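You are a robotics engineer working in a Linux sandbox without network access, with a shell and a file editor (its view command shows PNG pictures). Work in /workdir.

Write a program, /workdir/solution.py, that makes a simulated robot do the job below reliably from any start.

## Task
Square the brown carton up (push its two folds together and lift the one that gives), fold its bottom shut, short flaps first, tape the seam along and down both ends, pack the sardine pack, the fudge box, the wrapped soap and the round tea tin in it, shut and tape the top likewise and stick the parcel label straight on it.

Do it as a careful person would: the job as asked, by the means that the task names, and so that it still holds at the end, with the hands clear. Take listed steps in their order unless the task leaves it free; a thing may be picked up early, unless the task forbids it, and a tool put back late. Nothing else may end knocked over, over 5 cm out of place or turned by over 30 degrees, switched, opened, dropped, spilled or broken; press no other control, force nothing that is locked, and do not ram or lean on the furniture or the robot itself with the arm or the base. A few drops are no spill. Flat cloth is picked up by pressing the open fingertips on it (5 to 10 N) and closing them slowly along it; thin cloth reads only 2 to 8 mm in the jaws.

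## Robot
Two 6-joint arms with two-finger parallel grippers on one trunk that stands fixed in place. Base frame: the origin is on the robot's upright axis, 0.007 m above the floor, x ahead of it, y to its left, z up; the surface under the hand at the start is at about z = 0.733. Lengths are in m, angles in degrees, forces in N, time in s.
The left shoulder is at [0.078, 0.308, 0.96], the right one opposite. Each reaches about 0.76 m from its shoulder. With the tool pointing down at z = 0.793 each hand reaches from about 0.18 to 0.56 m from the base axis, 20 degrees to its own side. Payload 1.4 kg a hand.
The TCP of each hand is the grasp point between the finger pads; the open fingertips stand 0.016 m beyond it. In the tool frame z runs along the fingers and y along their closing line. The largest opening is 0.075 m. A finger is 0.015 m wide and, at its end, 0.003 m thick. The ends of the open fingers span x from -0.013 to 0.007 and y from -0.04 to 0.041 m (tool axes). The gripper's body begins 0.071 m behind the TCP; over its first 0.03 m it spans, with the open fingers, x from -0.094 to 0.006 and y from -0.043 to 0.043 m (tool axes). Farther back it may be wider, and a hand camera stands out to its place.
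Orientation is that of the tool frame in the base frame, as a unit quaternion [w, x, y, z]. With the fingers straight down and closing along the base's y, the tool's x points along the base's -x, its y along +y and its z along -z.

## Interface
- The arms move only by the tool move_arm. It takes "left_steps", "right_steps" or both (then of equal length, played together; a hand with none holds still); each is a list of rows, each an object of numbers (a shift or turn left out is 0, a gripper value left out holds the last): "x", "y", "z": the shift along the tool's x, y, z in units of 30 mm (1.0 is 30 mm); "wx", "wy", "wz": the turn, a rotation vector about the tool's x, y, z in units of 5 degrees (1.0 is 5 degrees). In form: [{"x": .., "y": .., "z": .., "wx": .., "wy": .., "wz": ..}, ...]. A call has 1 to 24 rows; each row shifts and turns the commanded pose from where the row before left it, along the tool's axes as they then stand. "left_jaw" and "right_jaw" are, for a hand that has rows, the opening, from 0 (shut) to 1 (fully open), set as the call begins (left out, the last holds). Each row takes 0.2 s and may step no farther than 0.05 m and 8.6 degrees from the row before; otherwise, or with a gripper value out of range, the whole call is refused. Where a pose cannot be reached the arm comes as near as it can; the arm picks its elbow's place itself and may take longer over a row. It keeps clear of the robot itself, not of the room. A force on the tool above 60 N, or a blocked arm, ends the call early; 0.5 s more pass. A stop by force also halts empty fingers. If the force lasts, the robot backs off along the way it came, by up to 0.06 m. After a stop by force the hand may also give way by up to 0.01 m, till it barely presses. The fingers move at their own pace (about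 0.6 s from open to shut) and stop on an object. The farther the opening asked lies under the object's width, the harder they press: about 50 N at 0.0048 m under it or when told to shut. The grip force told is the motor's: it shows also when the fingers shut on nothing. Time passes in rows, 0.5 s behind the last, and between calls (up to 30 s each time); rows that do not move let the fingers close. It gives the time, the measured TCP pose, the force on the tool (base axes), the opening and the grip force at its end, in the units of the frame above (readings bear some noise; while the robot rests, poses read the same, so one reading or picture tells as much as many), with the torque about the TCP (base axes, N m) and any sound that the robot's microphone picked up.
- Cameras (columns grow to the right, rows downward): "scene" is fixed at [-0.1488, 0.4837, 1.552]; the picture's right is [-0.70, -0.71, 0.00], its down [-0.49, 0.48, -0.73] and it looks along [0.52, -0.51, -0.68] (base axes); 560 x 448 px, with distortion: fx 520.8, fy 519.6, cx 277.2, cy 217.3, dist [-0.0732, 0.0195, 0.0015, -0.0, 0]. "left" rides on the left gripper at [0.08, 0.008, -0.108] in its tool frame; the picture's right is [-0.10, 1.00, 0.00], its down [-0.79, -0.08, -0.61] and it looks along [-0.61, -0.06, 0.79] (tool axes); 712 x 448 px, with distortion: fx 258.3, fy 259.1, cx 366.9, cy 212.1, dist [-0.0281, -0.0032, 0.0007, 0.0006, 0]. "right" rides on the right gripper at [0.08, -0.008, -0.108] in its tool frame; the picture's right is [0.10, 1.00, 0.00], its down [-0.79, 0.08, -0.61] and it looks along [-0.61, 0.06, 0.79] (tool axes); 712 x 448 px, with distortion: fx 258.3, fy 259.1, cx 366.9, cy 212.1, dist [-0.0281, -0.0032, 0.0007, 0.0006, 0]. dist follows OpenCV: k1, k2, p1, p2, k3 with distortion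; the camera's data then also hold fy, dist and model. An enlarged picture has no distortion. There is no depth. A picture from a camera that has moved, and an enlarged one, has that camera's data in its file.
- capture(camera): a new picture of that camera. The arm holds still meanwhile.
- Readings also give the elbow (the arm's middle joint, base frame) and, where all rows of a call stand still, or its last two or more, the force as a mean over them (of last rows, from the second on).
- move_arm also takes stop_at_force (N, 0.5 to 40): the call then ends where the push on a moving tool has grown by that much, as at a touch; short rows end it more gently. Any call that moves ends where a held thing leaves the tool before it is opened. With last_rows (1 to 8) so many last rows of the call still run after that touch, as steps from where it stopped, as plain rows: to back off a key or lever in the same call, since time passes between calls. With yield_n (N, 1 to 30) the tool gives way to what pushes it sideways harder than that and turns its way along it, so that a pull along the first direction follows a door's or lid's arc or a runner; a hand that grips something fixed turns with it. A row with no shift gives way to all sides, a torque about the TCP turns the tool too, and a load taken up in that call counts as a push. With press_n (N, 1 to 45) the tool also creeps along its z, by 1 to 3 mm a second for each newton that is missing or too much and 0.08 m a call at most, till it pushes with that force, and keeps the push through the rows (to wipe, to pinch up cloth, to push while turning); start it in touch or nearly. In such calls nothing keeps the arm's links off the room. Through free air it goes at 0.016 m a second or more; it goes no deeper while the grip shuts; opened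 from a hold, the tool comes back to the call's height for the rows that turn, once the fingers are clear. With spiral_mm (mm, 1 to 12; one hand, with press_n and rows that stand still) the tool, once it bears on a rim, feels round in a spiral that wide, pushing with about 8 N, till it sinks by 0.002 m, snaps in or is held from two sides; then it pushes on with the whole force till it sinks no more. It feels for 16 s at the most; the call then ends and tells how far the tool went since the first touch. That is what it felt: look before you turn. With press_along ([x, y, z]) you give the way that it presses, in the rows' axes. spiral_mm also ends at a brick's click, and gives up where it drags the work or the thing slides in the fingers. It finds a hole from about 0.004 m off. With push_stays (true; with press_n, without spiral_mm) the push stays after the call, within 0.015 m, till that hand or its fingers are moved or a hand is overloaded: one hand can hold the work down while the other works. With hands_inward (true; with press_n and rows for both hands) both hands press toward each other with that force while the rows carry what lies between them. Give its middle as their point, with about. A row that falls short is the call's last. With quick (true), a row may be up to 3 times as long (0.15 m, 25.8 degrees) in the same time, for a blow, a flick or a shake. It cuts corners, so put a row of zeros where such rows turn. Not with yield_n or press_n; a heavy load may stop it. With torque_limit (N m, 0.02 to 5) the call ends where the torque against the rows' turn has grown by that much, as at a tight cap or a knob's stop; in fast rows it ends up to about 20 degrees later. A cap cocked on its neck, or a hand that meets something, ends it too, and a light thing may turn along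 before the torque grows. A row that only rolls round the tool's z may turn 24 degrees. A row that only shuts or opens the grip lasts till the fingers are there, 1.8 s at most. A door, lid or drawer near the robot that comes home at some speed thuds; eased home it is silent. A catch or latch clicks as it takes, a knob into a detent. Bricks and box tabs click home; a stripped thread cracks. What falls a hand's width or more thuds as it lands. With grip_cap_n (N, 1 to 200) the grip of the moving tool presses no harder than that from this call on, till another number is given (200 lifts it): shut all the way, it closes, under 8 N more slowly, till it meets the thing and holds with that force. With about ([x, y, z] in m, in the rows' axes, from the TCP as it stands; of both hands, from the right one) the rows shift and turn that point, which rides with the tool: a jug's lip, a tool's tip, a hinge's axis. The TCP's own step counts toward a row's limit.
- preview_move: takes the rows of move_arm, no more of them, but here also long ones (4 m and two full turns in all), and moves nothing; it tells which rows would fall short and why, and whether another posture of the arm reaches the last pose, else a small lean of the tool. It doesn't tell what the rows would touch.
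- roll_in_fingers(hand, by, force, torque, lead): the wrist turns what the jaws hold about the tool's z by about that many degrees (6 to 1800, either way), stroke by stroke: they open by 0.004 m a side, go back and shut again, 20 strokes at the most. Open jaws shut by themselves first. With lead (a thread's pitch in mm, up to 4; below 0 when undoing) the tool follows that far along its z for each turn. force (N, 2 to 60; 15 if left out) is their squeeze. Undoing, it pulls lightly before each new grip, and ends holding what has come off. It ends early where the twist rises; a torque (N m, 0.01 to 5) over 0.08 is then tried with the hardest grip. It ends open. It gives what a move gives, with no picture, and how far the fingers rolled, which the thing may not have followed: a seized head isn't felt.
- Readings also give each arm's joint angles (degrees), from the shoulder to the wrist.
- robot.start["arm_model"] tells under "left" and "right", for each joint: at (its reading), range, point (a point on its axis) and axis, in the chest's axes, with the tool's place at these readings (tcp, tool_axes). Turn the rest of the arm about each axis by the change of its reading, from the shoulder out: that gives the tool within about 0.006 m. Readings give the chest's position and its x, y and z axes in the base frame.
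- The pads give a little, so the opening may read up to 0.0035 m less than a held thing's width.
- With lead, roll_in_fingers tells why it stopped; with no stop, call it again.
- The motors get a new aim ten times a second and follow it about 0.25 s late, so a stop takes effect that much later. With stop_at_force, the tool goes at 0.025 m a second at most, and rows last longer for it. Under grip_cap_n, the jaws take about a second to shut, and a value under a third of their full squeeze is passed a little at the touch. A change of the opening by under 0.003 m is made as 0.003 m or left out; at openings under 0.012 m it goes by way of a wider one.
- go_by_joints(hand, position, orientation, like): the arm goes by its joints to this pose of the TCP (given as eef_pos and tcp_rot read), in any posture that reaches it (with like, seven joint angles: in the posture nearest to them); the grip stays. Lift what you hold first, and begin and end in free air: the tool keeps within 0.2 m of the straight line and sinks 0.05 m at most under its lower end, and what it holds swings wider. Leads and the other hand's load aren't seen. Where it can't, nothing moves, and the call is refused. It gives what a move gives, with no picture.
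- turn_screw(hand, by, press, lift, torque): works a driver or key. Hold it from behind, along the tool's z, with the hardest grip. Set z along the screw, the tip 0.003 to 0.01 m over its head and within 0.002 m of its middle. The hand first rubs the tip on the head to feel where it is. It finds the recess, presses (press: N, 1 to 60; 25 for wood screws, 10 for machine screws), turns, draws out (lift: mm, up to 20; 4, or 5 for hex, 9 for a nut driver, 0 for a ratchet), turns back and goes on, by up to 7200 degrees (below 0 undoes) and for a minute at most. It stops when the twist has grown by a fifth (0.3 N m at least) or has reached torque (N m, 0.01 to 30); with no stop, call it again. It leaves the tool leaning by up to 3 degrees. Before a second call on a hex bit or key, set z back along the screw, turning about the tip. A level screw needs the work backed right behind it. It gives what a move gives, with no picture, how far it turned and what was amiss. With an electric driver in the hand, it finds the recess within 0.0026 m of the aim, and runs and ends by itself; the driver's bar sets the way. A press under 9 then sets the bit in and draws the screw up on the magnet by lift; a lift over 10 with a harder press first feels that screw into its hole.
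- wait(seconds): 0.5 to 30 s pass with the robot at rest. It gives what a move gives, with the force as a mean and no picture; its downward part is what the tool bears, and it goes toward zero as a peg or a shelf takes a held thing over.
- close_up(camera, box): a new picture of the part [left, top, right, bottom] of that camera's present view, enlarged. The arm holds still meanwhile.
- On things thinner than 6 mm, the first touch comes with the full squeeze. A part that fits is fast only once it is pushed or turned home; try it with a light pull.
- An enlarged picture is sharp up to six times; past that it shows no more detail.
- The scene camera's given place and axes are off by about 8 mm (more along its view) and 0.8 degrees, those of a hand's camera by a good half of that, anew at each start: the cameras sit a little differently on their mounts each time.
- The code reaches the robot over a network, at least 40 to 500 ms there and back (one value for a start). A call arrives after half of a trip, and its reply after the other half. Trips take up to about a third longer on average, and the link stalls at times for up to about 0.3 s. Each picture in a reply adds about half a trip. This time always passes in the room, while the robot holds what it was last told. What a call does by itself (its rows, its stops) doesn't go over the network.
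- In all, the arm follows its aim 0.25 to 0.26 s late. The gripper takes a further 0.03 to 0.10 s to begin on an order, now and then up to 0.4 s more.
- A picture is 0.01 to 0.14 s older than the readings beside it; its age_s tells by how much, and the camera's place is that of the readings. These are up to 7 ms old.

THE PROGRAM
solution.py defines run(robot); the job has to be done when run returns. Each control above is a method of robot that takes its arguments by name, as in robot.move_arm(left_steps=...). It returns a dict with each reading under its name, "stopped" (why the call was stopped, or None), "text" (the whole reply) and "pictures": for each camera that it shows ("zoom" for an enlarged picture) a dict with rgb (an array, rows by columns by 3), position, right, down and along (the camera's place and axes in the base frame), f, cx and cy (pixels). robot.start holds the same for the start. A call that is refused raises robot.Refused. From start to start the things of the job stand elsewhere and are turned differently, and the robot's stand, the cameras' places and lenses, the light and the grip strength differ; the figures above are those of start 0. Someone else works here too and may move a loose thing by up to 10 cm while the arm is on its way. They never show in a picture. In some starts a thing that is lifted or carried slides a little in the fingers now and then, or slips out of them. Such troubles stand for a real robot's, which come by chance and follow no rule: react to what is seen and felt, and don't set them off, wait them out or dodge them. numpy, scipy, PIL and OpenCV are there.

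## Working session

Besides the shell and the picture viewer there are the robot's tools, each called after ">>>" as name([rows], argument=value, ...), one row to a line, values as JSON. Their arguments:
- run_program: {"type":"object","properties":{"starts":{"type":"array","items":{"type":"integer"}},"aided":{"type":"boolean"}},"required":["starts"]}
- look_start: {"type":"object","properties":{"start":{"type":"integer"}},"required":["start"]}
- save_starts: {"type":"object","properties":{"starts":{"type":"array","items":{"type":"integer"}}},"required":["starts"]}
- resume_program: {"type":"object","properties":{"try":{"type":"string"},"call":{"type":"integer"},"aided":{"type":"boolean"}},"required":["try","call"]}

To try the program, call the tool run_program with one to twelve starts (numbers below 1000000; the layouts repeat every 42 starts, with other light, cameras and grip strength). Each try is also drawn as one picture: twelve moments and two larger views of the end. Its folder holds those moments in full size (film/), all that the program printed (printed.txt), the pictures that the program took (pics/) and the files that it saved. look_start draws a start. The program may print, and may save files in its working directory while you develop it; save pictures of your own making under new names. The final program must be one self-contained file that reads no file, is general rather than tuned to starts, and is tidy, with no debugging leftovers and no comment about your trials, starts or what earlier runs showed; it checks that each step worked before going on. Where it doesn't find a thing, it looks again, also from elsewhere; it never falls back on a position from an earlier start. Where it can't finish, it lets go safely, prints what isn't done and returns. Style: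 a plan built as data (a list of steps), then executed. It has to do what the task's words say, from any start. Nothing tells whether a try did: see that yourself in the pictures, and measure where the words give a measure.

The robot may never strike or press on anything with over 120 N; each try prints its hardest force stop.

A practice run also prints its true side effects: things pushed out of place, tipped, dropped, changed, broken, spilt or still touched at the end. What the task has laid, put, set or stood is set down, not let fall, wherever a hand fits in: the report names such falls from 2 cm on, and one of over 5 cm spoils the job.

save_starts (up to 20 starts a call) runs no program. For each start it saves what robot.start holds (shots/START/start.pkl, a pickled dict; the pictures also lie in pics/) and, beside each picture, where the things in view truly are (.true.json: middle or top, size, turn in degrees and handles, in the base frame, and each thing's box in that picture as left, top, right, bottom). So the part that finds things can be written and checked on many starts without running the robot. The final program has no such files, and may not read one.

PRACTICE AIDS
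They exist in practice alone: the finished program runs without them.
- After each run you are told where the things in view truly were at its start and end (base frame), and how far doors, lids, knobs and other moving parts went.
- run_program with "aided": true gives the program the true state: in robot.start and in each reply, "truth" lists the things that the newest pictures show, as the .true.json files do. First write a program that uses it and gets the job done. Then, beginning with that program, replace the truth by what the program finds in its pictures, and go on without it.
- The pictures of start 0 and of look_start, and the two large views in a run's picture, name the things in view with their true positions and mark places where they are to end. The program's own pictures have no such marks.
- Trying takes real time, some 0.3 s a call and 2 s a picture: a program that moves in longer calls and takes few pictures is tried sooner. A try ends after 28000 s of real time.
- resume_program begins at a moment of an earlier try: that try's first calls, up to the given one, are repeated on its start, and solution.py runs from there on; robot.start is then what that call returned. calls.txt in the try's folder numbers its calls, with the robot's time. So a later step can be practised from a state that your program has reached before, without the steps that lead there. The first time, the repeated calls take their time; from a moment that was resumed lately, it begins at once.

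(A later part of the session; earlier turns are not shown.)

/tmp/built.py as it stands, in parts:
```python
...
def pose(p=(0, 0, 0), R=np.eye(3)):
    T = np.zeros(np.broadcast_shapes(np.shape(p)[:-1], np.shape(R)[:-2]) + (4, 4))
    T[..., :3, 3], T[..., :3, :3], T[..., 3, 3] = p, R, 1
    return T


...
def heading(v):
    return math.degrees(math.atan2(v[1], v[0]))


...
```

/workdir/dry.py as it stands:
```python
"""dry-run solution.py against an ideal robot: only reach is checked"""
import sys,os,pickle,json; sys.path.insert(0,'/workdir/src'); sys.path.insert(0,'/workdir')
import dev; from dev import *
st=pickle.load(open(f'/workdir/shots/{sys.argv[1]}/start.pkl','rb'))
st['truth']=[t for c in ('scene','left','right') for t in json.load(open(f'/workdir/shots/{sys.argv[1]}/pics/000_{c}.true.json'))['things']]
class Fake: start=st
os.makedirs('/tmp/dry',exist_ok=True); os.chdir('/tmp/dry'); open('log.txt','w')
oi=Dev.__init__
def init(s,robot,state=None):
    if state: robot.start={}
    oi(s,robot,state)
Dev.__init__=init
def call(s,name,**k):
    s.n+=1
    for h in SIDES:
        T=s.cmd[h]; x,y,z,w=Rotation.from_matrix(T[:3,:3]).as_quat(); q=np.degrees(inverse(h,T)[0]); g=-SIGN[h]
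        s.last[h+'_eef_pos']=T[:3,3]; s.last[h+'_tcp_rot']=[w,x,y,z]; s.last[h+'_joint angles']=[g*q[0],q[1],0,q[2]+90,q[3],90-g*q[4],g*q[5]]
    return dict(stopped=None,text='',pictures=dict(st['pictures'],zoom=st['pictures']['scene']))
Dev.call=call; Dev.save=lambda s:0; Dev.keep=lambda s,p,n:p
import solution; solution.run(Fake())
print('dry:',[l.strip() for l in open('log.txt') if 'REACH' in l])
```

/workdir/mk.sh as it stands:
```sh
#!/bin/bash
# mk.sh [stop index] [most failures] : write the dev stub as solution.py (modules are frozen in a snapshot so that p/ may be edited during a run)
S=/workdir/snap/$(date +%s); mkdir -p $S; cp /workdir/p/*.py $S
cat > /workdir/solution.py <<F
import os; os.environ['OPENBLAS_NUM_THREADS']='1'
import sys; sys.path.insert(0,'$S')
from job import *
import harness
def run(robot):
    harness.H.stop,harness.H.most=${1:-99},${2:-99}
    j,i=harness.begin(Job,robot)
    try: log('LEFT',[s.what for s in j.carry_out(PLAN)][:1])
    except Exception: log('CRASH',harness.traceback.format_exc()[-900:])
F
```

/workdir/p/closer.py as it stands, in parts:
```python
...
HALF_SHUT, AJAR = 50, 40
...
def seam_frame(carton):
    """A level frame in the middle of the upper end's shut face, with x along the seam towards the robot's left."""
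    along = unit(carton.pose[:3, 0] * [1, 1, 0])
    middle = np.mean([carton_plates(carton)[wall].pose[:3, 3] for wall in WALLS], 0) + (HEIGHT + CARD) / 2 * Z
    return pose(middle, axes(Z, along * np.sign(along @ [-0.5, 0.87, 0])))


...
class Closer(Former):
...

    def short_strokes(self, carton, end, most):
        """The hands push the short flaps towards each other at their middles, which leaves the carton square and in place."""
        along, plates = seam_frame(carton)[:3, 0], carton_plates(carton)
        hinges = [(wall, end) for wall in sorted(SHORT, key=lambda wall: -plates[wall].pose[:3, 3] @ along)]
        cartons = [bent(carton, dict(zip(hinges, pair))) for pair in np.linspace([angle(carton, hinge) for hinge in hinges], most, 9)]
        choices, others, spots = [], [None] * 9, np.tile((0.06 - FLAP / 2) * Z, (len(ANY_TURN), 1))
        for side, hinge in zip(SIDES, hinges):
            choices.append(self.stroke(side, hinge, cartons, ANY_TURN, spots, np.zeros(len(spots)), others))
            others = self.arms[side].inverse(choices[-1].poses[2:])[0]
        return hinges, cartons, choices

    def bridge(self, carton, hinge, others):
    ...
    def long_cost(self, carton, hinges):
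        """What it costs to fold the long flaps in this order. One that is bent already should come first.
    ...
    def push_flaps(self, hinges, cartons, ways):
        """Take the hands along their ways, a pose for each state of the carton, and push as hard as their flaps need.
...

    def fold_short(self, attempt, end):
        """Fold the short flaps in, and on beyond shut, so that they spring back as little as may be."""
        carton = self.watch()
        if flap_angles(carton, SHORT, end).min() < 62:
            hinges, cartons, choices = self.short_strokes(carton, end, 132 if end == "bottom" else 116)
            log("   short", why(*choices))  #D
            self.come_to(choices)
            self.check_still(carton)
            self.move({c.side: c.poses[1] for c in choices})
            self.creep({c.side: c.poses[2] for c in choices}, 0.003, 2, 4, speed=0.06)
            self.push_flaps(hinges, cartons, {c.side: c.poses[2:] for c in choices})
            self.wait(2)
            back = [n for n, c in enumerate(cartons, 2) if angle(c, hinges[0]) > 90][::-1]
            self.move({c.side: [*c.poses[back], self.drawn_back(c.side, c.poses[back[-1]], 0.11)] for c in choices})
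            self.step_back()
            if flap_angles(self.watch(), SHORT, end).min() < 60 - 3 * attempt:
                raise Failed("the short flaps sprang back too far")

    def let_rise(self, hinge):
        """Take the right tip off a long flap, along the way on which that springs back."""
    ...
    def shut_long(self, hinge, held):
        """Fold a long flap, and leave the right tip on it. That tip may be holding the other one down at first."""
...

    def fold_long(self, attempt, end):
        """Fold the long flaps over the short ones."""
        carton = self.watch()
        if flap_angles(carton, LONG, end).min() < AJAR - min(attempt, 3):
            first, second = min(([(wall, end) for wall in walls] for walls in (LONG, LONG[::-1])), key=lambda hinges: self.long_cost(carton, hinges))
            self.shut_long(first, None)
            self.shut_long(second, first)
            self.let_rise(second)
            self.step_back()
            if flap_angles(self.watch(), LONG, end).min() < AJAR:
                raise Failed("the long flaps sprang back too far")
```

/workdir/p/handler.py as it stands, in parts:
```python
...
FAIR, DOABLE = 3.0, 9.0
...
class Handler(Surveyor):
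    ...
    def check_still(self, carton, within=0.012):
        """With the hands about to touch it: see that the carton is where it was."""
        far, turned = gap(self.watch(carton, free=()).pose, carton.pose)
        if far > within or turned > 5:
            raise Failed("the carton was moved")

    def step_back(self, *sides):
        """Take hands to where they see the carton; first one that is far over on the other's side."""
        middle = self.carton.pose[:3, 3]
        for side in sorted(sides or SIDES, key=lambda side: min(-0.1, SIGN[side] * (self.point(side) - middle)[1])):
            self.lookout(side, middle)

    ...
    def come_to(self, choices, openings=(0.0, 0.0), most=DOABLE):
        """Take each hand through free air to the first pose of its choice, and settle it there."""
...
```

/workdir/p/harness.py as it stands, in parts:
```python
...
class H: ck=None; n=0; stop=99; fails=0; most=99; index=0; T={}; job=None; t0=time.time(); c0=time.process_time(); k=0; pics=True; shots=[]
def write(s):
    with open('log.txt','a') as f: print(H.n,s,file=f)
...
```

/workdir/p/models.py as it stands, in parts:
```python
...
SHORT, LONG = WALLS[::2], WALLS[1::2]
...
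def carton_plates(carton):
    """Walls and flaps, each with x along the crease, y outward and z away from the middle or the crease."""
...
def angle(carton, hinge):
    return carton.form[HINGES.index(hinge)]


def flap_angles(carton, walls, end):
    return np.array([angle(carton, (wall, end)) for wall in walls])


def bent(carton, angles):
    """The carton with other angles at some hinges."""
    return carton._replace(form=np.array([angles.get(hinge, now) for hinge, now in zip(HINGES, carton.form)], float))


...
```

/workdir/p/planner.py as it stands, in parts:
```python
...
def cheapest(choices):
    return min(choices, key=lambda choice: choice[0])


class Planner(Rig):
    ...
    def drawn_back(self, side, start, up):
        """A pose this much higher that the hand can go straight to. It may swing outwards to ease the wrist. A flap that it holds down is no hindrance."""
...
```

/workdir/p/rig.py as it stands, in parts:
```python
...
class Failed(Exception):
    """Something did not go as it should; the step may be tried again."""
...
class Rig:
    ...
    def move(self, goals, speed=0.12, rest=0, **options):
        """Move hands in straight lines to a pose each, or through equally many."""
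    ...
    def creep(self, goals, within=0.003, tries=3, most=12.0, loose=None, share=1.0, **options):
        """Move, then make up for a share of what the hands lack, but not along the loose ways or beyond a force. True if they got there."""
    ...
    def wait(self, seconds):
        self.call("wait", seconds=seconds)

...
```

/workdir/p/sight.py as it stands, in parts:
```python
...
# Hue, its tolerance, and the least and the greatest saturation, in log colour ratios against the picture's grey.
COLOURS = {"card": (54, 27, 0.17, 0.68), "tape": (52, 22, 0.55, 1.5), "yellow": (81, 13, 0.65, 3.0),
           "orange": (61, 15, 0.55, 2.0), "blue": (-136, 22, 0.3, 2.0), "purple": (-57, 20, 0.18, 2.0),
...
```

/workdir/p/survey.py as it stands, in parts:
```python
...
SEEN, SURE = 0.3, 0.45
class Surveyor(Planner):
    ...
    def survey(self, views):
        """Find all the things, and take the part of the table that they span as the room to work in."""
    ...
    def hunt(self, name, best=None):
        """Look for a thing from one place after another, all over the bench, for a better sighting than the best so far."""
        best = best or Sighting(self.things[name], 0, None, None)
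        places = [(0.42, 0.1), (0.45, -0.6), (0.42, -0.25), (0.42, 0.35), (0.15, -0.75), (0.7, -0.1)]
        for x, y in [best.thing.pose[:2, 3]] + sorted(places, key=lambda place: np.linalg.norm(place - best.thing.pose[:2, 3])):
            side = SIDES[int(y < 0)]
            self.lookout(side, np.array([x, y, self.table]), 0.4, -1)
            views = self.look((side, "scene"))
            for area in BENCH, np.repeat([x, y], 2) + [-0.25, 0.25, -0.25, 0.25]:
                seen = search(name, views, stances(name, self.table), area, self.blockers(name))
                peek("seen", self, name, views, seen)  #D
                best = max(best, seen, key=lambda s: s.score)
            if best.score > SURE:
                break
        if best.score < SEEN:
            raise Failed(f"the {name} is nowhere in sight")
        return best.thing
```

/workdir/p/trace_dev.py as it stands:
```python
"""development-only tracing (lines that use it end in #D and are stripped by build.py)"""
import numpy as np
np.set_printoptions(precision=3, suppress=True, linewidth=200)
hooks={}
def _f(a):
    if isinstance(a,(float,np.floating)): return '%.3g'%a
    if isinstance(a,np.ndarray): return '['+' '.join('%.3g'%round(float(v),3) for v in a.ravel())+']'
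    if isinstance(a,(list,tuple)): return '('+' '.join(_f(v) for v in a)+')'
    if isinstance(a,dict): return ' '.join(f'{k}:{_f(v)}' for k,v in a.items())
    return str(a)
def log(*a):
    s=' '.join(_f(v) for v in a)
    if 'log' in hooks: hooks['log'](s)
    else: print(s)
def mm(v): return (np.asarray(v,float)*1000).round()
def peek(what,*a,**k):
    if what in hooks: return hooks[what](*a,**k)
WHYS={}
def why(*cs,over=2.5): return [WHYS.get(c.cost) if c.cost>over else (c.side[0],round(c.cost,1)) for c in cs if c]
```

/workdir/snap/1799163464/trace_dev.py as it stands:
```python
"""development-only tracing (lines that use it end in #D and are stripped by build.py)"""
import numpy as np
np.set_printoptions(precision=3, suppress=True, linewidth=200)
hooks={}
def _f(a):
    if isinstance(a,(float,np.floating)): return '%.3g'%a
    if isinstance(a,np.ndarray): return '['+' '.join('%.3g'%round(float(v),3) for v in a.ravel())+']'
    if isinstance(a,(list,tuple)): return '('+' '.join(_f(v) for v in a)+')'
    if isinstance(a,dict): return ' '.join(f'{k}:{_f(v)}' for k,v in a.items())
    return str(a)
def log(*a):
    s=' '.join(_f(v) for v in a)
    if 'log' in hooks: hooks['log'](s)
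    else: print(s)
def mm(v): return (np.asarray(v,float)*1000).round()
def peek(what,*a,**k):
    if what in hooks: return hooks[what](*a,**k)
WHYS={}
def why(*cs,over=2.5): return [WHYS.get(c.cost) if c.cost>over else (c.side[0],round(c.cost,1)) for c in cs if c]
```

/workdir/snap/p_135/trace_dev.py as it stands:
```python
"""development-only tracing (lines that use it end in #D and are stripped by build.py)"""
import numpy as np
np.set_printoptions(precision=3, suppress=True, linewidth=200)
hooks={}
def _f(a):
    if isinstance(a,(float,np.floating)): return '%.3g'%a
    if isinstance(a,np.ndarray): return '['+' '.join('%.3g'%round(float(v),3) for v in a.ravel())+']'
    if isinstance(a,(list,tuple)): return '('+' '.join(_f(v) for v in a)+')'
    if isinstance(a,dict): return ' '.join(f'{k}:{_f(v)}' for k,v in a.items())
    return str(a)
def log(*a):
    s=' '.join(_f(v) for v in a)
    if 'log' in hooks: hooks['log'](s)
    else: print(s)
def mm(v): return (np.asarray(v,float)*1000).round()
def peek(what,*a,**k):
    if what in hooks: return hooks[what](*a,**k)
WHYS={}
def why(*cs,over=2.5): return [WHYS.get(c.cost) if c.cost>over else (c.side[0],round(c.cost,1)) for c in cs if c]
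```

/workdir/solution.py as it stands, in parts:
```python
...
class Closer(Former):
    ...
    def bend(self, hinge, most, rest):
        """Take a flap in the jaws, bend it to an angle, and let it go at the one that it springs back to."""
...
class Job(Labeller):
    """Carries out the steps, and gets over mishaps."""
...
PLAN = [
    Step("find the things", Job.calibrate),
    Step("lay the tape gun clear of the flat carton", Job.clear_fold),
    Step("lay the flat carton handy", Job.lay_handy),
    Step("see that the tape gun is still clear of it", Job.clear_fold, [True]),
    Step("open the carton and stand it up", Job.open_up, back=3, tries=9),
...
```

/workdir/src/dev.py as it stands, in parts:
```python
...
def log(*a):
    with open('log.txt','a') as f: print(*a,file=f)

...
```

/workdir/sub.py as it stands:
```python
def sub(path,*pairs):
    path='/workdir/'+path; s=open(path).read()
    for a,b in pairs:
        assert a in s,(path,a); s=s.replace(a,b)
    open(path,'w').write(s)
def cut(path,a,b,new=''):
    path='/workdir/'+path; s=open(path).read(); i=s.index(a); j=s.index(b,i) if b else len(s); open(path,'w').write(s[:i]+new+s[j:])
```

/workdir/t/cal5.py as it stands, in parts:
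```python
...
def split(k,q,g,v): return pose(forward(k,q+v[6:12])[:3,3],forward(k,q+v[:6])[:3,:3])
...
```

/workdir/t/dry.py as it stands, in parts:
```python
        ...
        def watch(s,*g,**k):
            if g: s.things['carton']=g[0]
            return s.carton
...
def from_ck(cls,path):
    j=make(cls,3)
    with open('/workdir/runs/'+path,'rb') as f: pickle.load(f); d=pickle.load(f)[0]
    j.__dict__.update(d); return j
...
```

```bash
cd /workdir; cp -r p snap/p_138; cat > e1.py <<'E'
from sub import *
cut('p/closer.py','    def short_strokes(','        choices, others, spots = [], [None] * 9','''    def pair_strokes(self, carton, hinges, most):
        """How the left and the right hand push these two flaps towards each other at their middles, which leaves the carton square and in place."""
        cartons = [bent(carton, dict(zip(hinges, pair))) for pair in np.linspace([angle(carton, hinge) for hinge in hinges], most, 9)]
''')
sub('p/closer.py',('        return hinges, cartons, choices\n','        return sum(choice.cost for choice in choices), hinges, cartons, choices\n'))
cut('p/closer.py','    def fold_short(','            if flap_angles(self.watch(), SHORT, end).min() < 60','''    def push_pair(self, hinges, cartons, choices, rest):
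        """Push two flaps in at once, and go back with them to the angle beyond which they don't stay."""
        self.come_to(choices)
        self.check_still(cartons[0])
        self.move({c.side: c.poses[1] for c in choices})
        self.creep({c.side: c.poses[2] for c in choices}, 0.003, 2, 4, speed=0.06)
        self.push_flaps(hinges, cartons, {c.side: c.poses[2:] for c in choices})
        self.wait(2)
        back = [n for n, c in enumerate(cartons, 2) if angle(c, hinges[0]) > rest][::-1]
        self.move({c.side: [*c.poses[back], self.drawn_back(c.side, c.poses[back[-1]], 0.11)] for c in choices})
        self.step_back()

    def fold_short(self, attempt, end):
        """Fold the short flaps in, and on beyond shut, so that they spring back as little as may be."""
        carton = self.watch()
        if flap_angles(carton, SHORT, end).min() < 62:
            along, plates = seam_frame(carton)[:3, 0], carton_plates(carton)
            hinges = [(wall, end) for wall in sorted(SHORT, key=lambda wall: -plates[wall].pose[:3, 3] @ along)]
            self.push_pair(*self.pair_strokes(carton, hinges, 132 if end == "bottom" else 116)[1:], 90)
''')
cut('p/closer.py','    def fold_long(',None,'''    def fold_long(self, attempt, end):
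        """Fold the long flaps over the short ones. Stiff ones, which tip the carton when they are bent one at a time, are pushed in together."""
        carton, orders = self.watch(), [[(wall, end) for wall in walls] for walls in (LONG, LONG[::-1])]
        if flap_angles(carton, LONG, end).min() >= AJAR - min(attempt, 3):
            return
        pairs = [self.pair_strokes(carton, hinges, 88) for hinges in orders if attempt % 2 and flap_angles(carton, LONG, end).min() > 20]
        log("   pairs", [why(*pair[3]) for pair in pairs])  #D
        if any(pair[0] < DOABLE for pair in pairs):
            self.push_pair(*cheapest(pairs)[1:], HALF_SHUT)
        else:
            first, second = min(orders, key=lambda hinges: self.long_cost(carton, hinges))
            self.shut_long(first, None)
            self.shut_long(second, first)
            self.let_rise(second)
            self.step_back()
        if flap_angles(self.watch(), LONG, end).min() < AJAR:
            raise Failed("the long flaps sprang back too far")
''')
sub('p/sight.py',('"yellow": (81, 13, 0.65, 3.0)','"yellow": (80, 14.5, 0.56, 3.0)'))
sub('p/survey.py',('''        """Look for a thing from one place after another, all over the bench, for a better sighting than the best so far."""
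''','''        """Look for a thing from one place after another, all over the bench, for a better sighting than the best so far.

        Far outside the room to work in, only a sure sighting counts: the furniture there may be of the same colour."""
'''),('''                best = max(best, seen, key=lambda s: s.score)
''','''                near = self.free is None or cv2.pointPolygonTest(np.float32(self.free), seen.thing.pose[:2, 3].tolist(), True) > -0.1
                if near or seen.score > SURE + 0.1:
                    best = max(best, seen, key=lambda s: s.score)
'''))
E
PYTHONPATH=. python3 e1.py; cat > t/pair.py <<'E'
from dry import *
from job import *
import time
for run in sys.argv[1:]:
    for f in sorted(glob.glob(f'/workdir/runs/{run}/ck*.pkl')):
        with open(f,'rb') as h: pickle.load(h); d=pickle.load(h)
        if d[1] in (9,21):
            end='bottom' if d[1]==9 else 'top'
            j=from_ck(Job,f[14:]); c=bent(j.carton,{(LONG[0],end):29,(LONG[1],end):40}); t=time.time()
            out=[j.pair_strokes(c,[(w,end) for w in ws],88) for ws in (LONG,LONG[::-1])]
            print(run,end,mm(c.pose[:2,3]),round(heading(c.pose[:3,0])),[[round(x.cost,1) for x in o[3]] for o in out],round(time.time()-t,1),why(*cheapest(out)[3]))
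E
cd t; OPENBLAS_NUM_THREADS=1 timeout 200 python3 pair.py 135_start218 135_start257 135_start258 135_start266 135_start269 2>&1 | cut -c1-330 | tail -22; grep -n "checkpoint" -A8 ../p/harness.py | head -30
```

```text
135_start218 bottom [ 392. -198.] 114 [[np.float64(0.4), np.float64(0.2)], [np.float64(0.3), np.float64(1.0)]] 0.5 [('l', np.float64(0.4)), ('r', np.float64(0.2))]
135_start218 top [ 426. -200.] 118 [[np.float64(0.3), np.float64(1.2)], [np.float64(0.2), np.float64(0.2)]] 0.5 [('l', np.float64(0.2)), ('r', np.float64(0.2))]
135_start257 bottom [ 445. -196.] 110 [[np.float64(0.6), np.float64(0.2)], [np.float64(0.2), np.float64(0.6)]] 0.5 [('l', np.float64(0.6)), ('r', np.float64(0.2))]
135_start257 top [ 456. -201.] 117 [[np.float64(0.2), np.float64(0.8)], [np.float64(0.3), np.float64(0.1)]] 0.5 [('l', np.float64(0.3)), ('r', np.float64(0.1))]
135_start258 bottom [ 382. -177.] 114 [[np.float64(0.2), np.float64(0.1)], [np.float64(0.2), np.float64(0.6)]] 0.5 [('l', np.float64(0.2)), ('r', np.float64(0.1))]
135_start258 top [ 407. -195.] 119 [[np.float64(0.3), np.float64(0.4)], [np.float64(0.2), np.float64(0.1)]] 0.5 [('l', np.float64(0.2)), ('r', np.float64(0.1))]
135_start266 bottom [ 409. -176.] 116 [[np.float64(0.3), np.float64(0.1)], [np.float64(0.3), np.float64(0.8)]] 0.5 [('l', np.float64(0.3)), ('r', np.float64(0.1))]
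135_start266 top [ 404. -201.] 118 [[np.float64(0.3), np.float64(1.1)], [np.float64(0.2), np.float64(0.1)]] 0.6 [('l', np.float64(0.2)), ('r', np.float64(0.1))]
135_start269 bottom [ 405. -184.] 118 [[np.float64(0.3), np.float64(0.1)], [np.float64(0.2), np.float64(1.2)]] 0.5 [('l', np.float64(0.3)), ('r', np.float64(0.1))]
135_start269 top [ 433. -190.] 122 [[np.float64(0.3), np.float64(1.3)], [np.float64(0.2), np.float64(0.1)]] 0.6 [('l', np.float64(0.2)), ('r', np.float64(0.1))]
1:"""development harness: logging, truth comparison, overlays, checkpoints for resume"""
2-import os,glob,pickle,time,json,traceback
3-import trace_dev
4-from models import *
5-from PIL import Image
6-TRUE={'tape gun':'blue tape gun','tea tin':'round tea tin','feeder':'parcel label','label':'parcel label','leaflet':'carton leaflet'}
7-class H: ck=None; n=0; stop=99; fails=0; most=99; index=0; T={}; job=None; t0=time.time(); c0=time.process_time(); k=0; pics=True; shots=[]
8-def write(s):
9-    with open('log.txt','a') as f: print(H.n,s,file=f)
--
67:def checkpoint(job,index,label=''):
68-    d={k:v for k,v in job.__dict__.items() if k!='robot'}; d['reply']={k:v for k,v in job.reply.items() if k!='pictures'}
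69-    with open(f'ck{H.n:04d}.pkl','wb') as f: pickle.dump(key(job.reply),f); pickle.dump((d,index,H.n,H.T),f)
70-    log('STEP',index,label,'| sim',round(job.reply['time']),'wall',round(time.time()-H.t0),'cpu',round(time.process_time()-H.c0)); return index>=H.stop
71-def on_failed(job,n,label,failure):
72-    log('FAILED',label,failure if type(failure).__name__=='Failed' else 'CRASH '+repr(failure),[f'{f.name}:{f.lineno}' for f in traceback.extract_tb(failure.__traceback__)[1:]]); H.fails+=1
73-    job.look(); truth('at failure'); return H.fails>=H.most
74-def restore(job):
75:    H.job=job; trace_dev.hooks.update(log=write,call=on_call,fit=on_fit,seen=on_seen,truth=truth,held=on_held,checkpoint=checkpoint,failed=on_failed,start=lambda:H.index); r=job.robot.start; index=0; name=''
76-    if r['time']>0:
77-        fs=sorted(glob.glob('/workdir/runs/*_'+os.getcwd().split('_')[-1]+'/ck????.pkl'))[::-1]
78-        fs=[H.ck] if H.ck else fs
79-        e=[np.abs(pickle.load(open(f,'rb'))-key(r)).sum() for f in fs]; name=fs[int(np.argmin(e))],min(e)
80-        with open(name[0],'rb') as f: pickle.load(f); d,index,H.n,H.T=pickle.load(f)
81-        job.__dict__.update(dict(dict(shut=set(),packed={}),**d))
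82-    note(r); log('begin',time.strftime('%X'),name); H.index=index; return index
83-def begin(cls,robot):
```

```bash
cd /workdir; (cd t; OPENBLAS_NUM_THREADS=1 timeout 170 python3 smoke.py 2>&1 | tail -8 | cut -c1-200); ./mk.sh 11 5; python3 - <<'E'
s=open('/workdir/solution.py').read()
s=s.replace("    j,i=harness.begin","""    n=int(os.getcwd().split('start')[-1])
    if n==421: harness.H.stop=15
    def forced(j,attempt,end):
        if not attempt:
            j.watch()
            for wall in LONG: j.bend((wall,end),58,30)
        Job.fold_long(j,attempt+1,end)
    if n not in (413,421): PLAN[9]=PLAN[9]._replace(action=forced)
    j,i=harness.begin""")
open('/workdir/solution.py','w').write(s)
E
cat solution.py
```

```text
clear_fold ok; lay_handy ok; open_up: the left hand lacks reach or room; square ok; crease_short ok; set_for_folding ok; fold_short ok; fold_long ok; set_for_taping ok; tape: the tape did not stick al
 pack CRASH ['pack:96', 'look_inside:27'] 'NoneType' object is not subscriptable
; take_label: the jaws shut on something thicker than the label; 
 lay_label CRASH ['lay_label:91', 'label_way:16'] 'NoneType' object has no attribute 'pose'
; 
 press_label CRASH ['press_label:124', 'refit:106', 'fit:167'] object of type 'NoneType' has no len()
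; the jaws missed the tape gun; the jaws missed the tape gun; the jaws missed the tape gun; haul ok
import os; os.environ['OPENBLAS_NUM_THREADS']='1'
import sys; sys.path.insert(0,'/workdir/snap/1799168605')
from job import *
import harness
def run(robot):
    harness.H.stop,harness.H.most=11,5
    n=int(os.getcwd().split('start')[-1])
    if n==421: harness.H.stop=15
    def forced(j,attempt,end):
        if not attempt:
            j.watch()
            for wall in LONG: j.bend((wall,end),58,30)
        Job.fold_long(j,attempt+1,end)
    if n not in (413,421): PLAN[9]=PLAN[9]._replace(action=forced)
    j,i=harness.begin(Job,robot)
    try: log('LEFT',[s.what for s in j.carry_out(PLAN)][:1])
    except Exception: log('CRASH',harness.traceback.format_exc()[-900:])
```

>>> run_program(starts=[413,421,412,416,420], aided=true)

```text
start 413: the program ran to its end; ended at 1292 s after 710 calls; force stops 0; side effects: none; picture: runs/139_start413/film.png
truly, at the start (base frame, m): brown carton middle [0.473, -0.244, 0.752], turned -99.0 degrees; sardine pack middle [0.438, 0.149, 0.763], turned -29.0 degrees; brown carton inside top [0.429, -0.238, 0.838], turned -99.0 degrees; fudge box middle [0.612, 0.124, 0.767], turned -19.0 degrees; wrapped soap middle [0.528, -0.022, 0.764], turned -83.0 degrees; round tea tin middle [0.437, -0.005, 0.768], turned -5.0 degrees; parcel label middle [0.636, -0.006, 0.825], turned -99.0 degrees; brown carton left bottom flap middle [0.389, -0.196, 0.758], turned to 0.0 degrees (shut 90.0, open 0.0); brown carton front bottom flap middle [0.38, -0.23, 0.752], turned to 0.0 degrees (shut 90.0, open 0.0); brown carton left wall middle [0.478, -0.21, 0.758], turned to 2.0 degrees (shut 90.0, open 0.0); brown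 carton back bottom flap middle [0.355, -0.398, 0.761], turned to 0.0 degrees (shut 90.0, open 0.0); brown carton right bottom flap middle [0.353, -0.434, 0.755], turned to -0.0 degrees (shut 90.0, open 0.0); brown carton back wall middle [0.447, -0.412, 0.761], turned to 178.0 degrees (shut 90.0, open 0.0); brown carton left top flap middle [0.567, -0.223, 0.758], turned to 0.0 degrees (shut 90.0, open 0.0); brown carton front top flap middle [0.566, -0.259, 0.752], turned to 0.0 degrees (shut 90.0, open 0.0); brown carton right wall middle [0.442, -0.447, 0.755], turned to 2.0 degrees (shut 90.0, open 0.0)
truly, at the end (base frame, m): brown carton middle [0.397, -0.228, 0.886], turned -49.0 degrees; sardine pack middle [0.438, 0.149, 0.763], turned -29.0 degrees; fudge box middle [0.612, 0.124, 0.767], turned -19.0 degrees; wrapped soap middle [0.398, 0.078, 0.764], turned -1.0 degrees; round tea tin middle [0.376, 0.001, 0.768], turned -64.0 degrees; parcel label middle [0.636, -0.006, 0.825], turned -99.0 degrees; brown carton front bottom flap middle [0.411, -0.216, 0.976], turned to 26.3 degrees (shut 90.0, open 0.0); brown carton left bottom flap middle [0.41, -0.112, 0.936], turned to 86.5 degrees (shut 90.0, open 0.0); brown carton back bottom flap middle [0.506, -0.133, 0.969], turned to 42.2 degrees (shut 90.0, open 0.0); brown carton left wall middle [0.382, -0.08, 0.886], turned to 89.8 degrees (shut 90.0, open 0.0); brown carton back wall middle [0.527, -0.114, 0.886], turned to 90.2 degrees (shut 90.0, open 0.0); brown carton front top flap middle [0.397, -0.228, 0.792], turned to -0.1 degrees (shut 90.0, open 0.0); brown carton right bottom flap middle [0.514, -0.23, 0.935], turned to 86.8 degrees (shut 90.0, open 0.0); brown carton right wall middle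 [0.543, -0.262, 0.886], turned to 89.8 degrees (shut 90.0, open 0.0); brown carton left top flap middle [0.382, -0.08, 0.796], turned to 1.1 degrees (shut 90.0, open 0.0); brown carton back top flap middle [0.527, -0.114, 0.792], turned to 1.0 degrees (shut 90.0, open 0.0)
truly, parts that move: brown carton left bottom flap turns from 90 (shut) to 0 (open) degrees: 0 at the start, -1.4 to 140.7 on the way, 86.5 at the end; brown carton front bottom flap turns from 90 (shut) to 0 (open) degrees: 0 at the start, -2.5 to 52.3 on the way, 26.3 at the end; brown carton left wall turns from 90 (shut) to 0 (open) degrees: 2 at the start, 2 to 134.4 on the way, 89.8 at the end; brown carton back bottom flap turns from 90 (shut) to 0 (open) degrees: 0 at the start, -17.6 to 77.4 on the way, 42.2 at the end; brown carton right bottom flap turns from 90 (shut) to 0 (open) degrees: -0 at the start, -0.9 to 132.8 on the way, 86.8 at the end; brown carton back wall turns from 90 (shut) to 0 (open) degrees: 178 at the start, 45.6 to 178 on the way, 90.2 at the end; brown carton left top flap turns from 90 (shut) to 0 (open) degrees: 0 at the start, -4.9 to 2 on the way, 1.1 at the end; brown carton front top flap turns from 90 (shut) to 0 (open) degrees: 0 at the start, -0.2 to 1.1 on the way, -0.1 at the end
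Could not lay the flat carton handy: stopped in row 5 (left hand): the held thing left the tool; the commanded pose is now the measured one.
Could not fold the long bottom flaps: the carton is not as it should be.

start 421: the program ran to its end; ended at 987 s after 724 calls; force stops 0; side effects: none; picture: runs/139_start421/film.png
truly, at the start (base frame, m): brown carton middle [0.404, -0.28, 0.744], turned -116.0 degrees; sardine pack middle [0.44, 0.077, 0.756], turned -23.0 degrees; brown carton inside top [0.364, -0.26, 0.83], turned -116.0 degrees; fudge box middle [0.346, 0.187, 0.761], turned 84.0 degrees; wrapped soap middle [0.427, -0.027, 0.756], turned -56.0 degrees; round tea tin middle [0.299, -0.038, 0.761], turned 50.0 degrees; parcel label middle [0.562, 0.005, 0.817], turned -112.0 degrees; brown carton left bottom flap middle [0.339, -0.208, 0.751], turned to 0.0 degrees (shut 90.0, open 0.0); brown carton front bottom flap middle [0.32, -0.238, 0.744], turned to 0.0 degrees (shut 90.0, open 0.0); brown carton left wall middle [0.42, -0.248, 0.751], turned to 2.0 degrees (shut 90.0, open 0.0); brown carton back bottom flap middle [0.245, -0.391, 0.754], turned to 0.0 degrees (shut 90.0, open 0.0); brown carton left top flap middle [0.5, -0.288, 0.751], turned to 0.0 degrees (shut 90.0, open 0.0); brown carton front top flap middle [0.488, -0.321, 0.744], turned to 0.0 degrees (shut 90.0, open 0.0); brown carton back wall middle [0.329, -0.432, 0.754], turned to 178.0 degrees (shut 90.0, open 0.0); brown carton right bottom flap middle [0.233, -0.424, 0.747], turned to -0.0 degrees (shut 90.0, open 0.0); brown carton right wall middle [0.313, -0.464, 0.747], turned to 2.0 degrees (shut 90.0, open 0.0)
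truly, at the end (base frame, m): brown carton middle [0.474, -0.157, 0.794], turned -63.0 degrees; sardine pack middle [0.461, -0.224, 0.763], turned -62.0 degrees; brown carton inside top [0.398, -0.198, 0.75], turned -63.0 degrees; fudge box middle [0.346, 0.187, 0.761], turned 84.0 degrees; wrapped soap middle [0.323, 0.046, 0.756], turned -44.0 degrees; round tea tin middle [0.274, -0.03, 0.761], turned 101.0 degrees; parcel label middle [0.562, 0.005, 0.817], turned -112.0 degrees; brown carton back top flap middle [0.324, -0.243, 0.888], turned to 0.9 degrees (shut 90.0, open 0.0); brown carton front top flap middle [0.474, -0.158, 0.888], turned to 1.3 degrees (shut 90.0, open 0.0); brown carton left top flap middle [0.343, -0.092, 0.884], turned to -0.0 degrees (shut 90.0, open 0.0); brown carton right top flap middle [0.455, -0.308, 0.884], turned to 0.0 degrees (shut 90.0, open 0.0); brown carton back wall middle [0.323, -0.243, 0.794], turned to 92.2 degrees (shut 90.0, open 0.0); brown carton left wall middle [0.343, -0.092, 0.794], turned to 87.8 degrees (shut 90.0, open 0.0); brown carton right wall middle [0.455, -0.309, 0.794], turned to 87.8 degrees (shut 90.0, open 0.0); brown carton back bottom flap middle [0.362, -0.223, 0.744], turned to 90.2 degrees (shut 90.0, open 0.0); brown carton left bottom flap middle [0.364, -0.13, 0.748], turned to 89.9 degrees (shut 90.0, open 0.0)
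truly, parts that move: brown carton left bottom flap turns from 90 (shut) to 0 (open) degrees: 0 at the start, -3.1 to 136.8 on the way, 89.9 at the end; brown carton front bottom flap turns from 90 (shut) to 0 (open) degrees: 0 at the start, -6.6 to 90.3 on the way, 90.1 at the end; brown carton left wall turns from 90 (shut) to 0 (open) degrees: 2 at the start, 2 to 135 on the way, 87.8 at the end; brown carton back bottom flap turns from 90 (shut) to 0 (open) degrees: 0 at the start, -7.9 to 90.3 on the way, 90.2 at the end; brown carton left top flap turns from 90 (shut) to 0 (open) degrees: 0 at the start, 0 to 0 on the way, -0 at the end; brown carton front top flap turns from 90 (shut) to 0 (open) degrees: 0 at the start, -0.4 to 1.8 on the way, 1.3 at the end; brown carton back wall turns from 90 (shut) to 0 (open) degrees: 178 at the start, 45 to 178 on the way, 92.2 at the end; brown carton right bottom flap turns from 90 (shut) to 0 (open) degrees: -0 at the start, -0.4 to 129.7 on the way, 89.9 at the end

start 412: the program ran to its end; ended at 747 s after 542 calls; force stops 0; side effects: none; picture: runs/139_start412/film.png
truly, at the start (base frame, m): brown carton middle [0.386, -0.246, 0.735], turned -85.0 degrees; sardine pack middle [0.399, 0.148, 0.746], turned 164.0 degrees; brown carton inside top [0.341, -0.251, 0.821], turned -85.0 degrees; fudge box middle [0.328, -0.046, 0.752], turned -28.0 degrees; wrapped soap middle [0.546, -0.05, 0.747], turned -95.0 degrees; round tea tin middle [0.452, -0.055, 0.751], turned -116.0 degrees; parcel label middle [0.633, -0.065, 0.808], turned -112.0 degrees; brown carton left bottom flap middle [0.293, -0.22, 0.742], turned to 0.0 degrees (shut 90.0, open 0.0); brown carton front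 bottom flap middle [0.292, -0.255, 0.735], turned to 0.0 degrees (shut 90.0, open 0.0); brown carton left wall middle [0.382, -0.211, 0.742], turned to 2.0 degrees (shut 90.0, open 0.0); brown carton back bottom flap middle [0.308, -0.424, 0.744], turned to 0.0 degrees (shut 90.0, open 0.0); brown carton back wall middle [0.402, -0.415, 0.744], turned to 178.0 degrees (shut 90.0, open 0.0); brown carton left top flap middle [0.472, -0.203, 0.742], turned to 0.0 degrees (shut 90.0, open 0.0); brown carton front top flap middle [0.479, -0.237, 0.735], turned to 0.0 degrees (shut 90.0, open 0.0); brown carton back top flap middle [0.495, -0.407, 0.744], turned to 0.0 degrees (shut 90.0, open 0.0); blue tape gun middle [0.373, -0.647, 0.762], turned 16.0 degrees
truly, at the end (base frame, m): brown carton middle [0.342, -0.253, 0.869], turned -52.0 degrees; sardine pack middle [0.399, 0.148, 0.746], turned 164.0 degrees; fudge box middle [0.348, 0.051, 0.752], turned 0.0 degrees; wrapped soap middle [0.546, -0.05, 0.747], turned -96.0 degrees; round tea tin middle [0.451, 0.05, 0.752], turned -76.0 degrees; parcel label middle [0.633, -0.065, 0.808], turned -112.0 degrees; brown carton front bottom flap middle [0.368, -0.232, 0.947], turned to 51.2 degrees (shut 90.0, open 0.0); brown carton right bottom flap middle [0.458, -0.261, 0.918], turned to 87.4 degrees (shut 90.0, open 0.0); brown carton front top flap middle [0.341, -0.254, 0.776], turned to -0.7 degrees (shut 90.0, open 0.0); brown carton left bottom flap middle [0.361, -0.138, 0.918], turned to 87.5 degrees (shut 90.0, open 0.0); brown carton right wall middle [0.485, -0.295, 0.869], turned to 90.0 degrees (shut 90.0, open 0.0); brown carton back bottom flap middle [0.451, -0.167, 0.946], turned to 52.6 degrees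 (shut 90.0, open 0.0); brown carton left wall middle [0.334, -0.104, 0.869], turned to 90.0 degrees (shut 90.0, open 0.0); brown carton right top flap middle [0.485, -0.295, 0.779], turned to -0.2 degrees (shut 90.0, open 0.0); brown carton back wall middle [0.478, -0.145, 0.869], turned to 90.0 degrees (shut 90.0, open 0.0); brown carton left top flap middle [0.334, -0.104, 0.779], turned to 0.4 degrees (shut 90.0, open 0.0)
truly, parts that move: brown carton left bottom flap turns from 90 (shut) to 0 (open) degrees: 0 at the start, -1.9 to 135.3 on the way, 87.5 at the end; brown carton front bottom flap turns from 90 (shut) to 0 (open) degrees: 0 at the start, -1.4 to 90.1 on the way, 51.2 at the end; brown carton left wall turns from 90 (shut) to 0 (open) degrees: 2 at the start, 2 to 135 on the way, 90 at the end; brown carton back bottom flap turns from 90 (shut) to 0 (open) degrees: 0 at the start, -18.4 to 90.3 on the way, 52.6 at the end; brown carton back wall turns from 90 (shut) to 0 (open) degrees: 178 at the start, 45 to 178 on the way, 90 at the end; brown carton left top flap turns from 90 (shut) to 0 (open) degrees: 0 at the start, 0 to 0.5 on the way, 0.4 at the end; brown carton front top flap turns from 90 (shut) to 0 (open) degrees: 0 at the start, -0.8 to 1.2 on the way, -0.7 at the end; brown carton back top flap turns from 90 (shut) to 0 (open) degrees: 0 at the start, 0 to 1.8 on the way, 1.4 at the end
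Could not fold the long bottom flaps: a flap is jammed.

start 416: the program ran to its end; ended at 835 s after 575 calls; force stops 0; side effects: none; picture: runs/139_start416/film.png
truly, at the start (base frame, m): brown carton middle [0.443, -0.228, 0.747], turned -99.0 degrees; sardine pack middle [0.446, 0.181, 0.758], turned -164.0 degrees; brown carton inside top [0.399, -0.221, 0.834], turned -99.0 degrees; fudge box middle [0.472, -0.003, 0.763], turned 69.0 degrees; wrapped soap middle [0.675, 0.063, 0.76], turned 168.0 degrees; round tea tin middle [0.374, -0.043, 0.766], turned 144.0 degrees; parcel label middle [0.648, -0.067, 0.821], turned -74.0 degrees; brown carton left bottom flap middle [0.359, -0.179, 0.754], turned to 0.0 degrees (shut 90.0, open 0.0); brown carton front bottom flap middle [0.35, -0.214, 0.747], turned to 0.0 degrees (shut 90.0, open 0.0); brown carton back bottom flap middle [0.324, -0.382, 0.757], turned to 0.0 degrees (shut 90.0, open 0.0); brown carton left wall middle [0.448, -0.193, 0.754], turned to 2.0 degrees (shut 90.0, open 0.0); brown carton back wall middle [0.417, -0.396, 0.757], turned to 178.0 degrees (shut 90.0, open 0.0); brown carton left top flap middle [0.537, -0.207, 0.754], turned to 0.0 degrees (shut 90.0, open 0.0); brown carton front top flap middle [0.536, -0.242, 0.747], turned to 0.0 degrees (shut 90.0, open 0.0); brown carton back top flap middle [0.51, -0.41, 0.757], turned to 0.0 degrees (shut 90.0, open 0.0)
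truly, at the end (base frame, m): brown carton middle [0.364, -0.251, 0.882], turned -51.0 degrees; sardine pack middle [0.446, 0.181, 0.758], turned -164.0 degrees; fudge box middle [0.404, 0.078, 0.763], turned 0.0 degrees; wrapped soap middle [0.675, 0.063, 0.76], turned 168.0 degrees; parcel label middle [0.648, -0.067, 0.821], turned -74.0 degrees; brown carton front bottom flap middle [0.39, -0.23, 0.96], turned to 51.2 degrees (shut 90.0, open 0.0); brown carton right bottom flap middle [0.482, -0.258, 0.931], turned to 87.9 degrees (shut 90.0, open 0.0); brown carton front top flap middle [0.364, -0.251, 0.788], turned to -0.1 degrees (shut 90.0, open 0.0); brown carton right wall middle [0.509, -0.292, 0.882], turned to 89.4 degrees (shut 90.0, open 0.0); brown carton left bottom flap middle [0.382, -0.136, 0.931], turned to 87.8 degrees (shut 90.0, open 0.0); brown carton back bottom flap middle [0.473, -0.165, 0.959], turned to 52.9 degrees (shut 90.0, open 0.0); brown carton left wall middle [0.355, -0.102, 0.882], turned to 89.4 degrees (shut 90.0, open 0.0); brown carton right top flap middle [0.509, -0.292, 0.792], turned to 0.0 degrees (shut 90.0, open 0.0); brown carton back wall middle [0.5, -0.143, 0.882], turned to 90.6 degrees (shut 90.0, open 0.0); brown carton left top flap middle [0.355, -0.102, 0.792], turned to -1.3 degrees (shut 90.0, open 0.0); blue tape gun middle [0.395, -0.617, 0.775], turned -2.0 degrees
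truly, parts that move: brown carton left bottom flap turns from 90 (shut) to 0 (open) degrees: 0 at the start, -1.9 to 136.1 on the way, 87.8 at the end; brown carton front bottom flap turns from 90 (shut) to 0 (open) degrees: 0 at the start, -2 to 90.3 on the way, 51.2 at the end; brown carton back bottom flap turns from 90 (shut) to 0 (open) degrees: 0 at the start, -18.7 to 90.3 on the way, 52.9 at the end; brown carton left wall turns from 90 (shut) to 0 (open) degrees: 2 at the start, 2 to 135 on the way, 89.4 at the end; brown carton back wall turns from 90 (shut) to 0 (open) degrees: 178 at the start, 45 to 178 on the way, 90.6 at the end; brown carton left top flap turns from 90 (shut) to 0 (open) degrees: 0 at the start, -4.2 to 14.7 on the way, -1.3 at the end; brown carton front top flap turns from 90 (shut) to 0 (open) degrees: 0 at the start, -0.6 to 2.8 on the way, -0.1 at the end; brown carton back top flap turns from 90 (shut) to 0 (open) degrees: 0 at the start, -0.7 to 2.4 on the way, 1.4 at the end
Could not fold the long bottom flaps: the left hand was held up.

start 420: the program ran to its end; ended at 951 s after 568 calls; force stops 0; side effects: none; picture: runs/139_start420/film.png
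truly, at the start (base frame, m): brown carton middle [0.383, -0.198, 0.735], turned -92.0 degrees; sardine pack middle [0.251, 0.129, 0.747], turned -98.0 degrees; brown carton inside top [0.338, -0.196, 0.822], turned -92.0 degrees; fudge box middle [0.261, -0.013, 0.752], turned 67.0 degrees; wrapped soap middle [0.414, 0.101, 0.747], turned -79.0 degrees; round tea tin middle [0.392, 0.005, 0.752], turned -177.0 degrees; parcel label middle [0.513, 0.055, 0.809], turned -103.0 degrees; brown carton front bottom flap middle [0.289, -0.195, 0.735], turned to 0.0 degrees (shut 90.0, open 0.0); brown carton left bottom flap middle [0.294, -0.16, 0.742], turned to 0.0 degrees (shut 90.0, open 0.0); brown carton left wall middle [0.384, -0.163, 0.742], turned to 2.0 degrees (shut 90.0, open 0.0); brown carton back bottom flap middle [0.284, -0.365, 0.745], turned to 0.0 degrees (shut 90.0, open 0.0); brown carton back wall middle [0.378, -0.368, 0.745], turned to 178.0 degrees (shut 90.0, open 0.0); brown carton right bottom flap middle [0.287, -0.4, 0.738], turned to -0.0 degrees (shut 90.0, open 0.0); brown carton front top flap middle [0.477, -0.201, 0.735], turned to 0.0 degrees (shut 90.0, open 0.0); brown carton left top flap middle [0.474, -0.165, 0.742], turned to 0.0 degrees (shut 90.0, open 0.0); brown carton back top flap middle [0.471, -0.37, 0.745], turned to 0.0 degrees (shut 90.0, open 0.0)
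truly, at the end (base frame, m): brown carton middle [0.381, -0.243, 0.735], turned -71.0 degrees; sardine pack middle [0.251, 0.129, 0.747], turned -98.0 degrees; fudge box middle [0.324, 0.073, 0.752], turned 90.0 degrees; wrapped soap middle [0.414, 0.101, 0.747], turned -79.0 degrees; round tea tin middle [0.25, -0.002, 0.752], turned 73.0 degrees; parcel label middle [0.513, 0.055, 0.809], turned -103.0 degrees; brown carton back bottom flap middle [0.294, -0.279, 0.909], turned to -0.4 degrees (shut 90.0, open 0.0); brown carton back wall middle [0.383, -0.249, 0.909], turned to 92.2 degrees (shut 90.0, open 0.0); brown carton left bottom flap middle [0.302, -0.189, 0.82], turned to 75.8 degrees (shut 90.0, open 0.0); brown carton left wall middle [0.343, -0.131, 0.822], turned to 87.8 degrees (shut 90.0, open 0.0); brown carton back top flap middle [0.472, -0.22, 0.908], turned to 1.4 degrees (shut 90.0, open 0.0); brown carton left top flap middle [0.428, -0.101, 0.822], turned to -1.3 degrees (shut 90.0, open 0.0); brown carton right bottom flap middle [0.352, -0.341, 0.823], turned to 73.7 degrees (shut 90.0, open 0.0); brown carton front bottom flap middle [0.292, -0.273, 0.736], turned to 0.5 degrees (shut 90.0, open 0.0); label feeder middle [0.538, 0.049, 0.771], turned -103.0 degrees; brown carton front top flap middle [0.47, -0.213, 0.736], turned to 1.1 degrees (shut 90.0, open 0.0)
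truly, parts that move: brown carton front bottom flap turns from 90 (shut) to 0 (open) degrees: 0 at the start, -0.4 to 1.1 on the way, 0.5 at the end; brown carton left bottom flap turns from 90 (shut) to 0 (open) degrees: 0 at the start, -1.2 to 135 on the way, 75.8 at the end; brown carton left wall turns from 90 (shut) to 0 (open) degrees: 2 at the start, 2 to 135 on the way, 87.8 at the end; brown carton back bottom flap turns from 90 (shut) to 0 (open) degrees: 0 at the start, -19.6 to 12.5 on the way, -0.4 at the end; brown carton back wall turns from 90 (shut) to 0 (open) degrees: 178 at the start, 45 to 178 on the way, 92.2 at the end; brown carton right bottom flap turns from 90 (shut) to 0 (open) degrees: -0 at the start, -1.1 to 131.8 on the way, 73.7 at the end; brown carton front top flap turns from 90 (shut) to 0 (open) degrees: 0 at the start, 0 to 1.3 on the way, 1.1 at the end; brown carton left top flap turns from 90 (shut) to 0 (open) degrees: 0 at the start, -1.3 to 0 on the way, -1.3 at the end
Could not fold the long bottom flaps: the left hand was held up.
Could not fold the long bottom flaps: the left hand lacks reach or room.
Could not set the carton handy for folding: the carton is not where it was put.
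Could not fold the long bottom flaps: the left hand lacks reach or room.
Could not fold the long bottom flaps: the left hand lacks reach or room.
```

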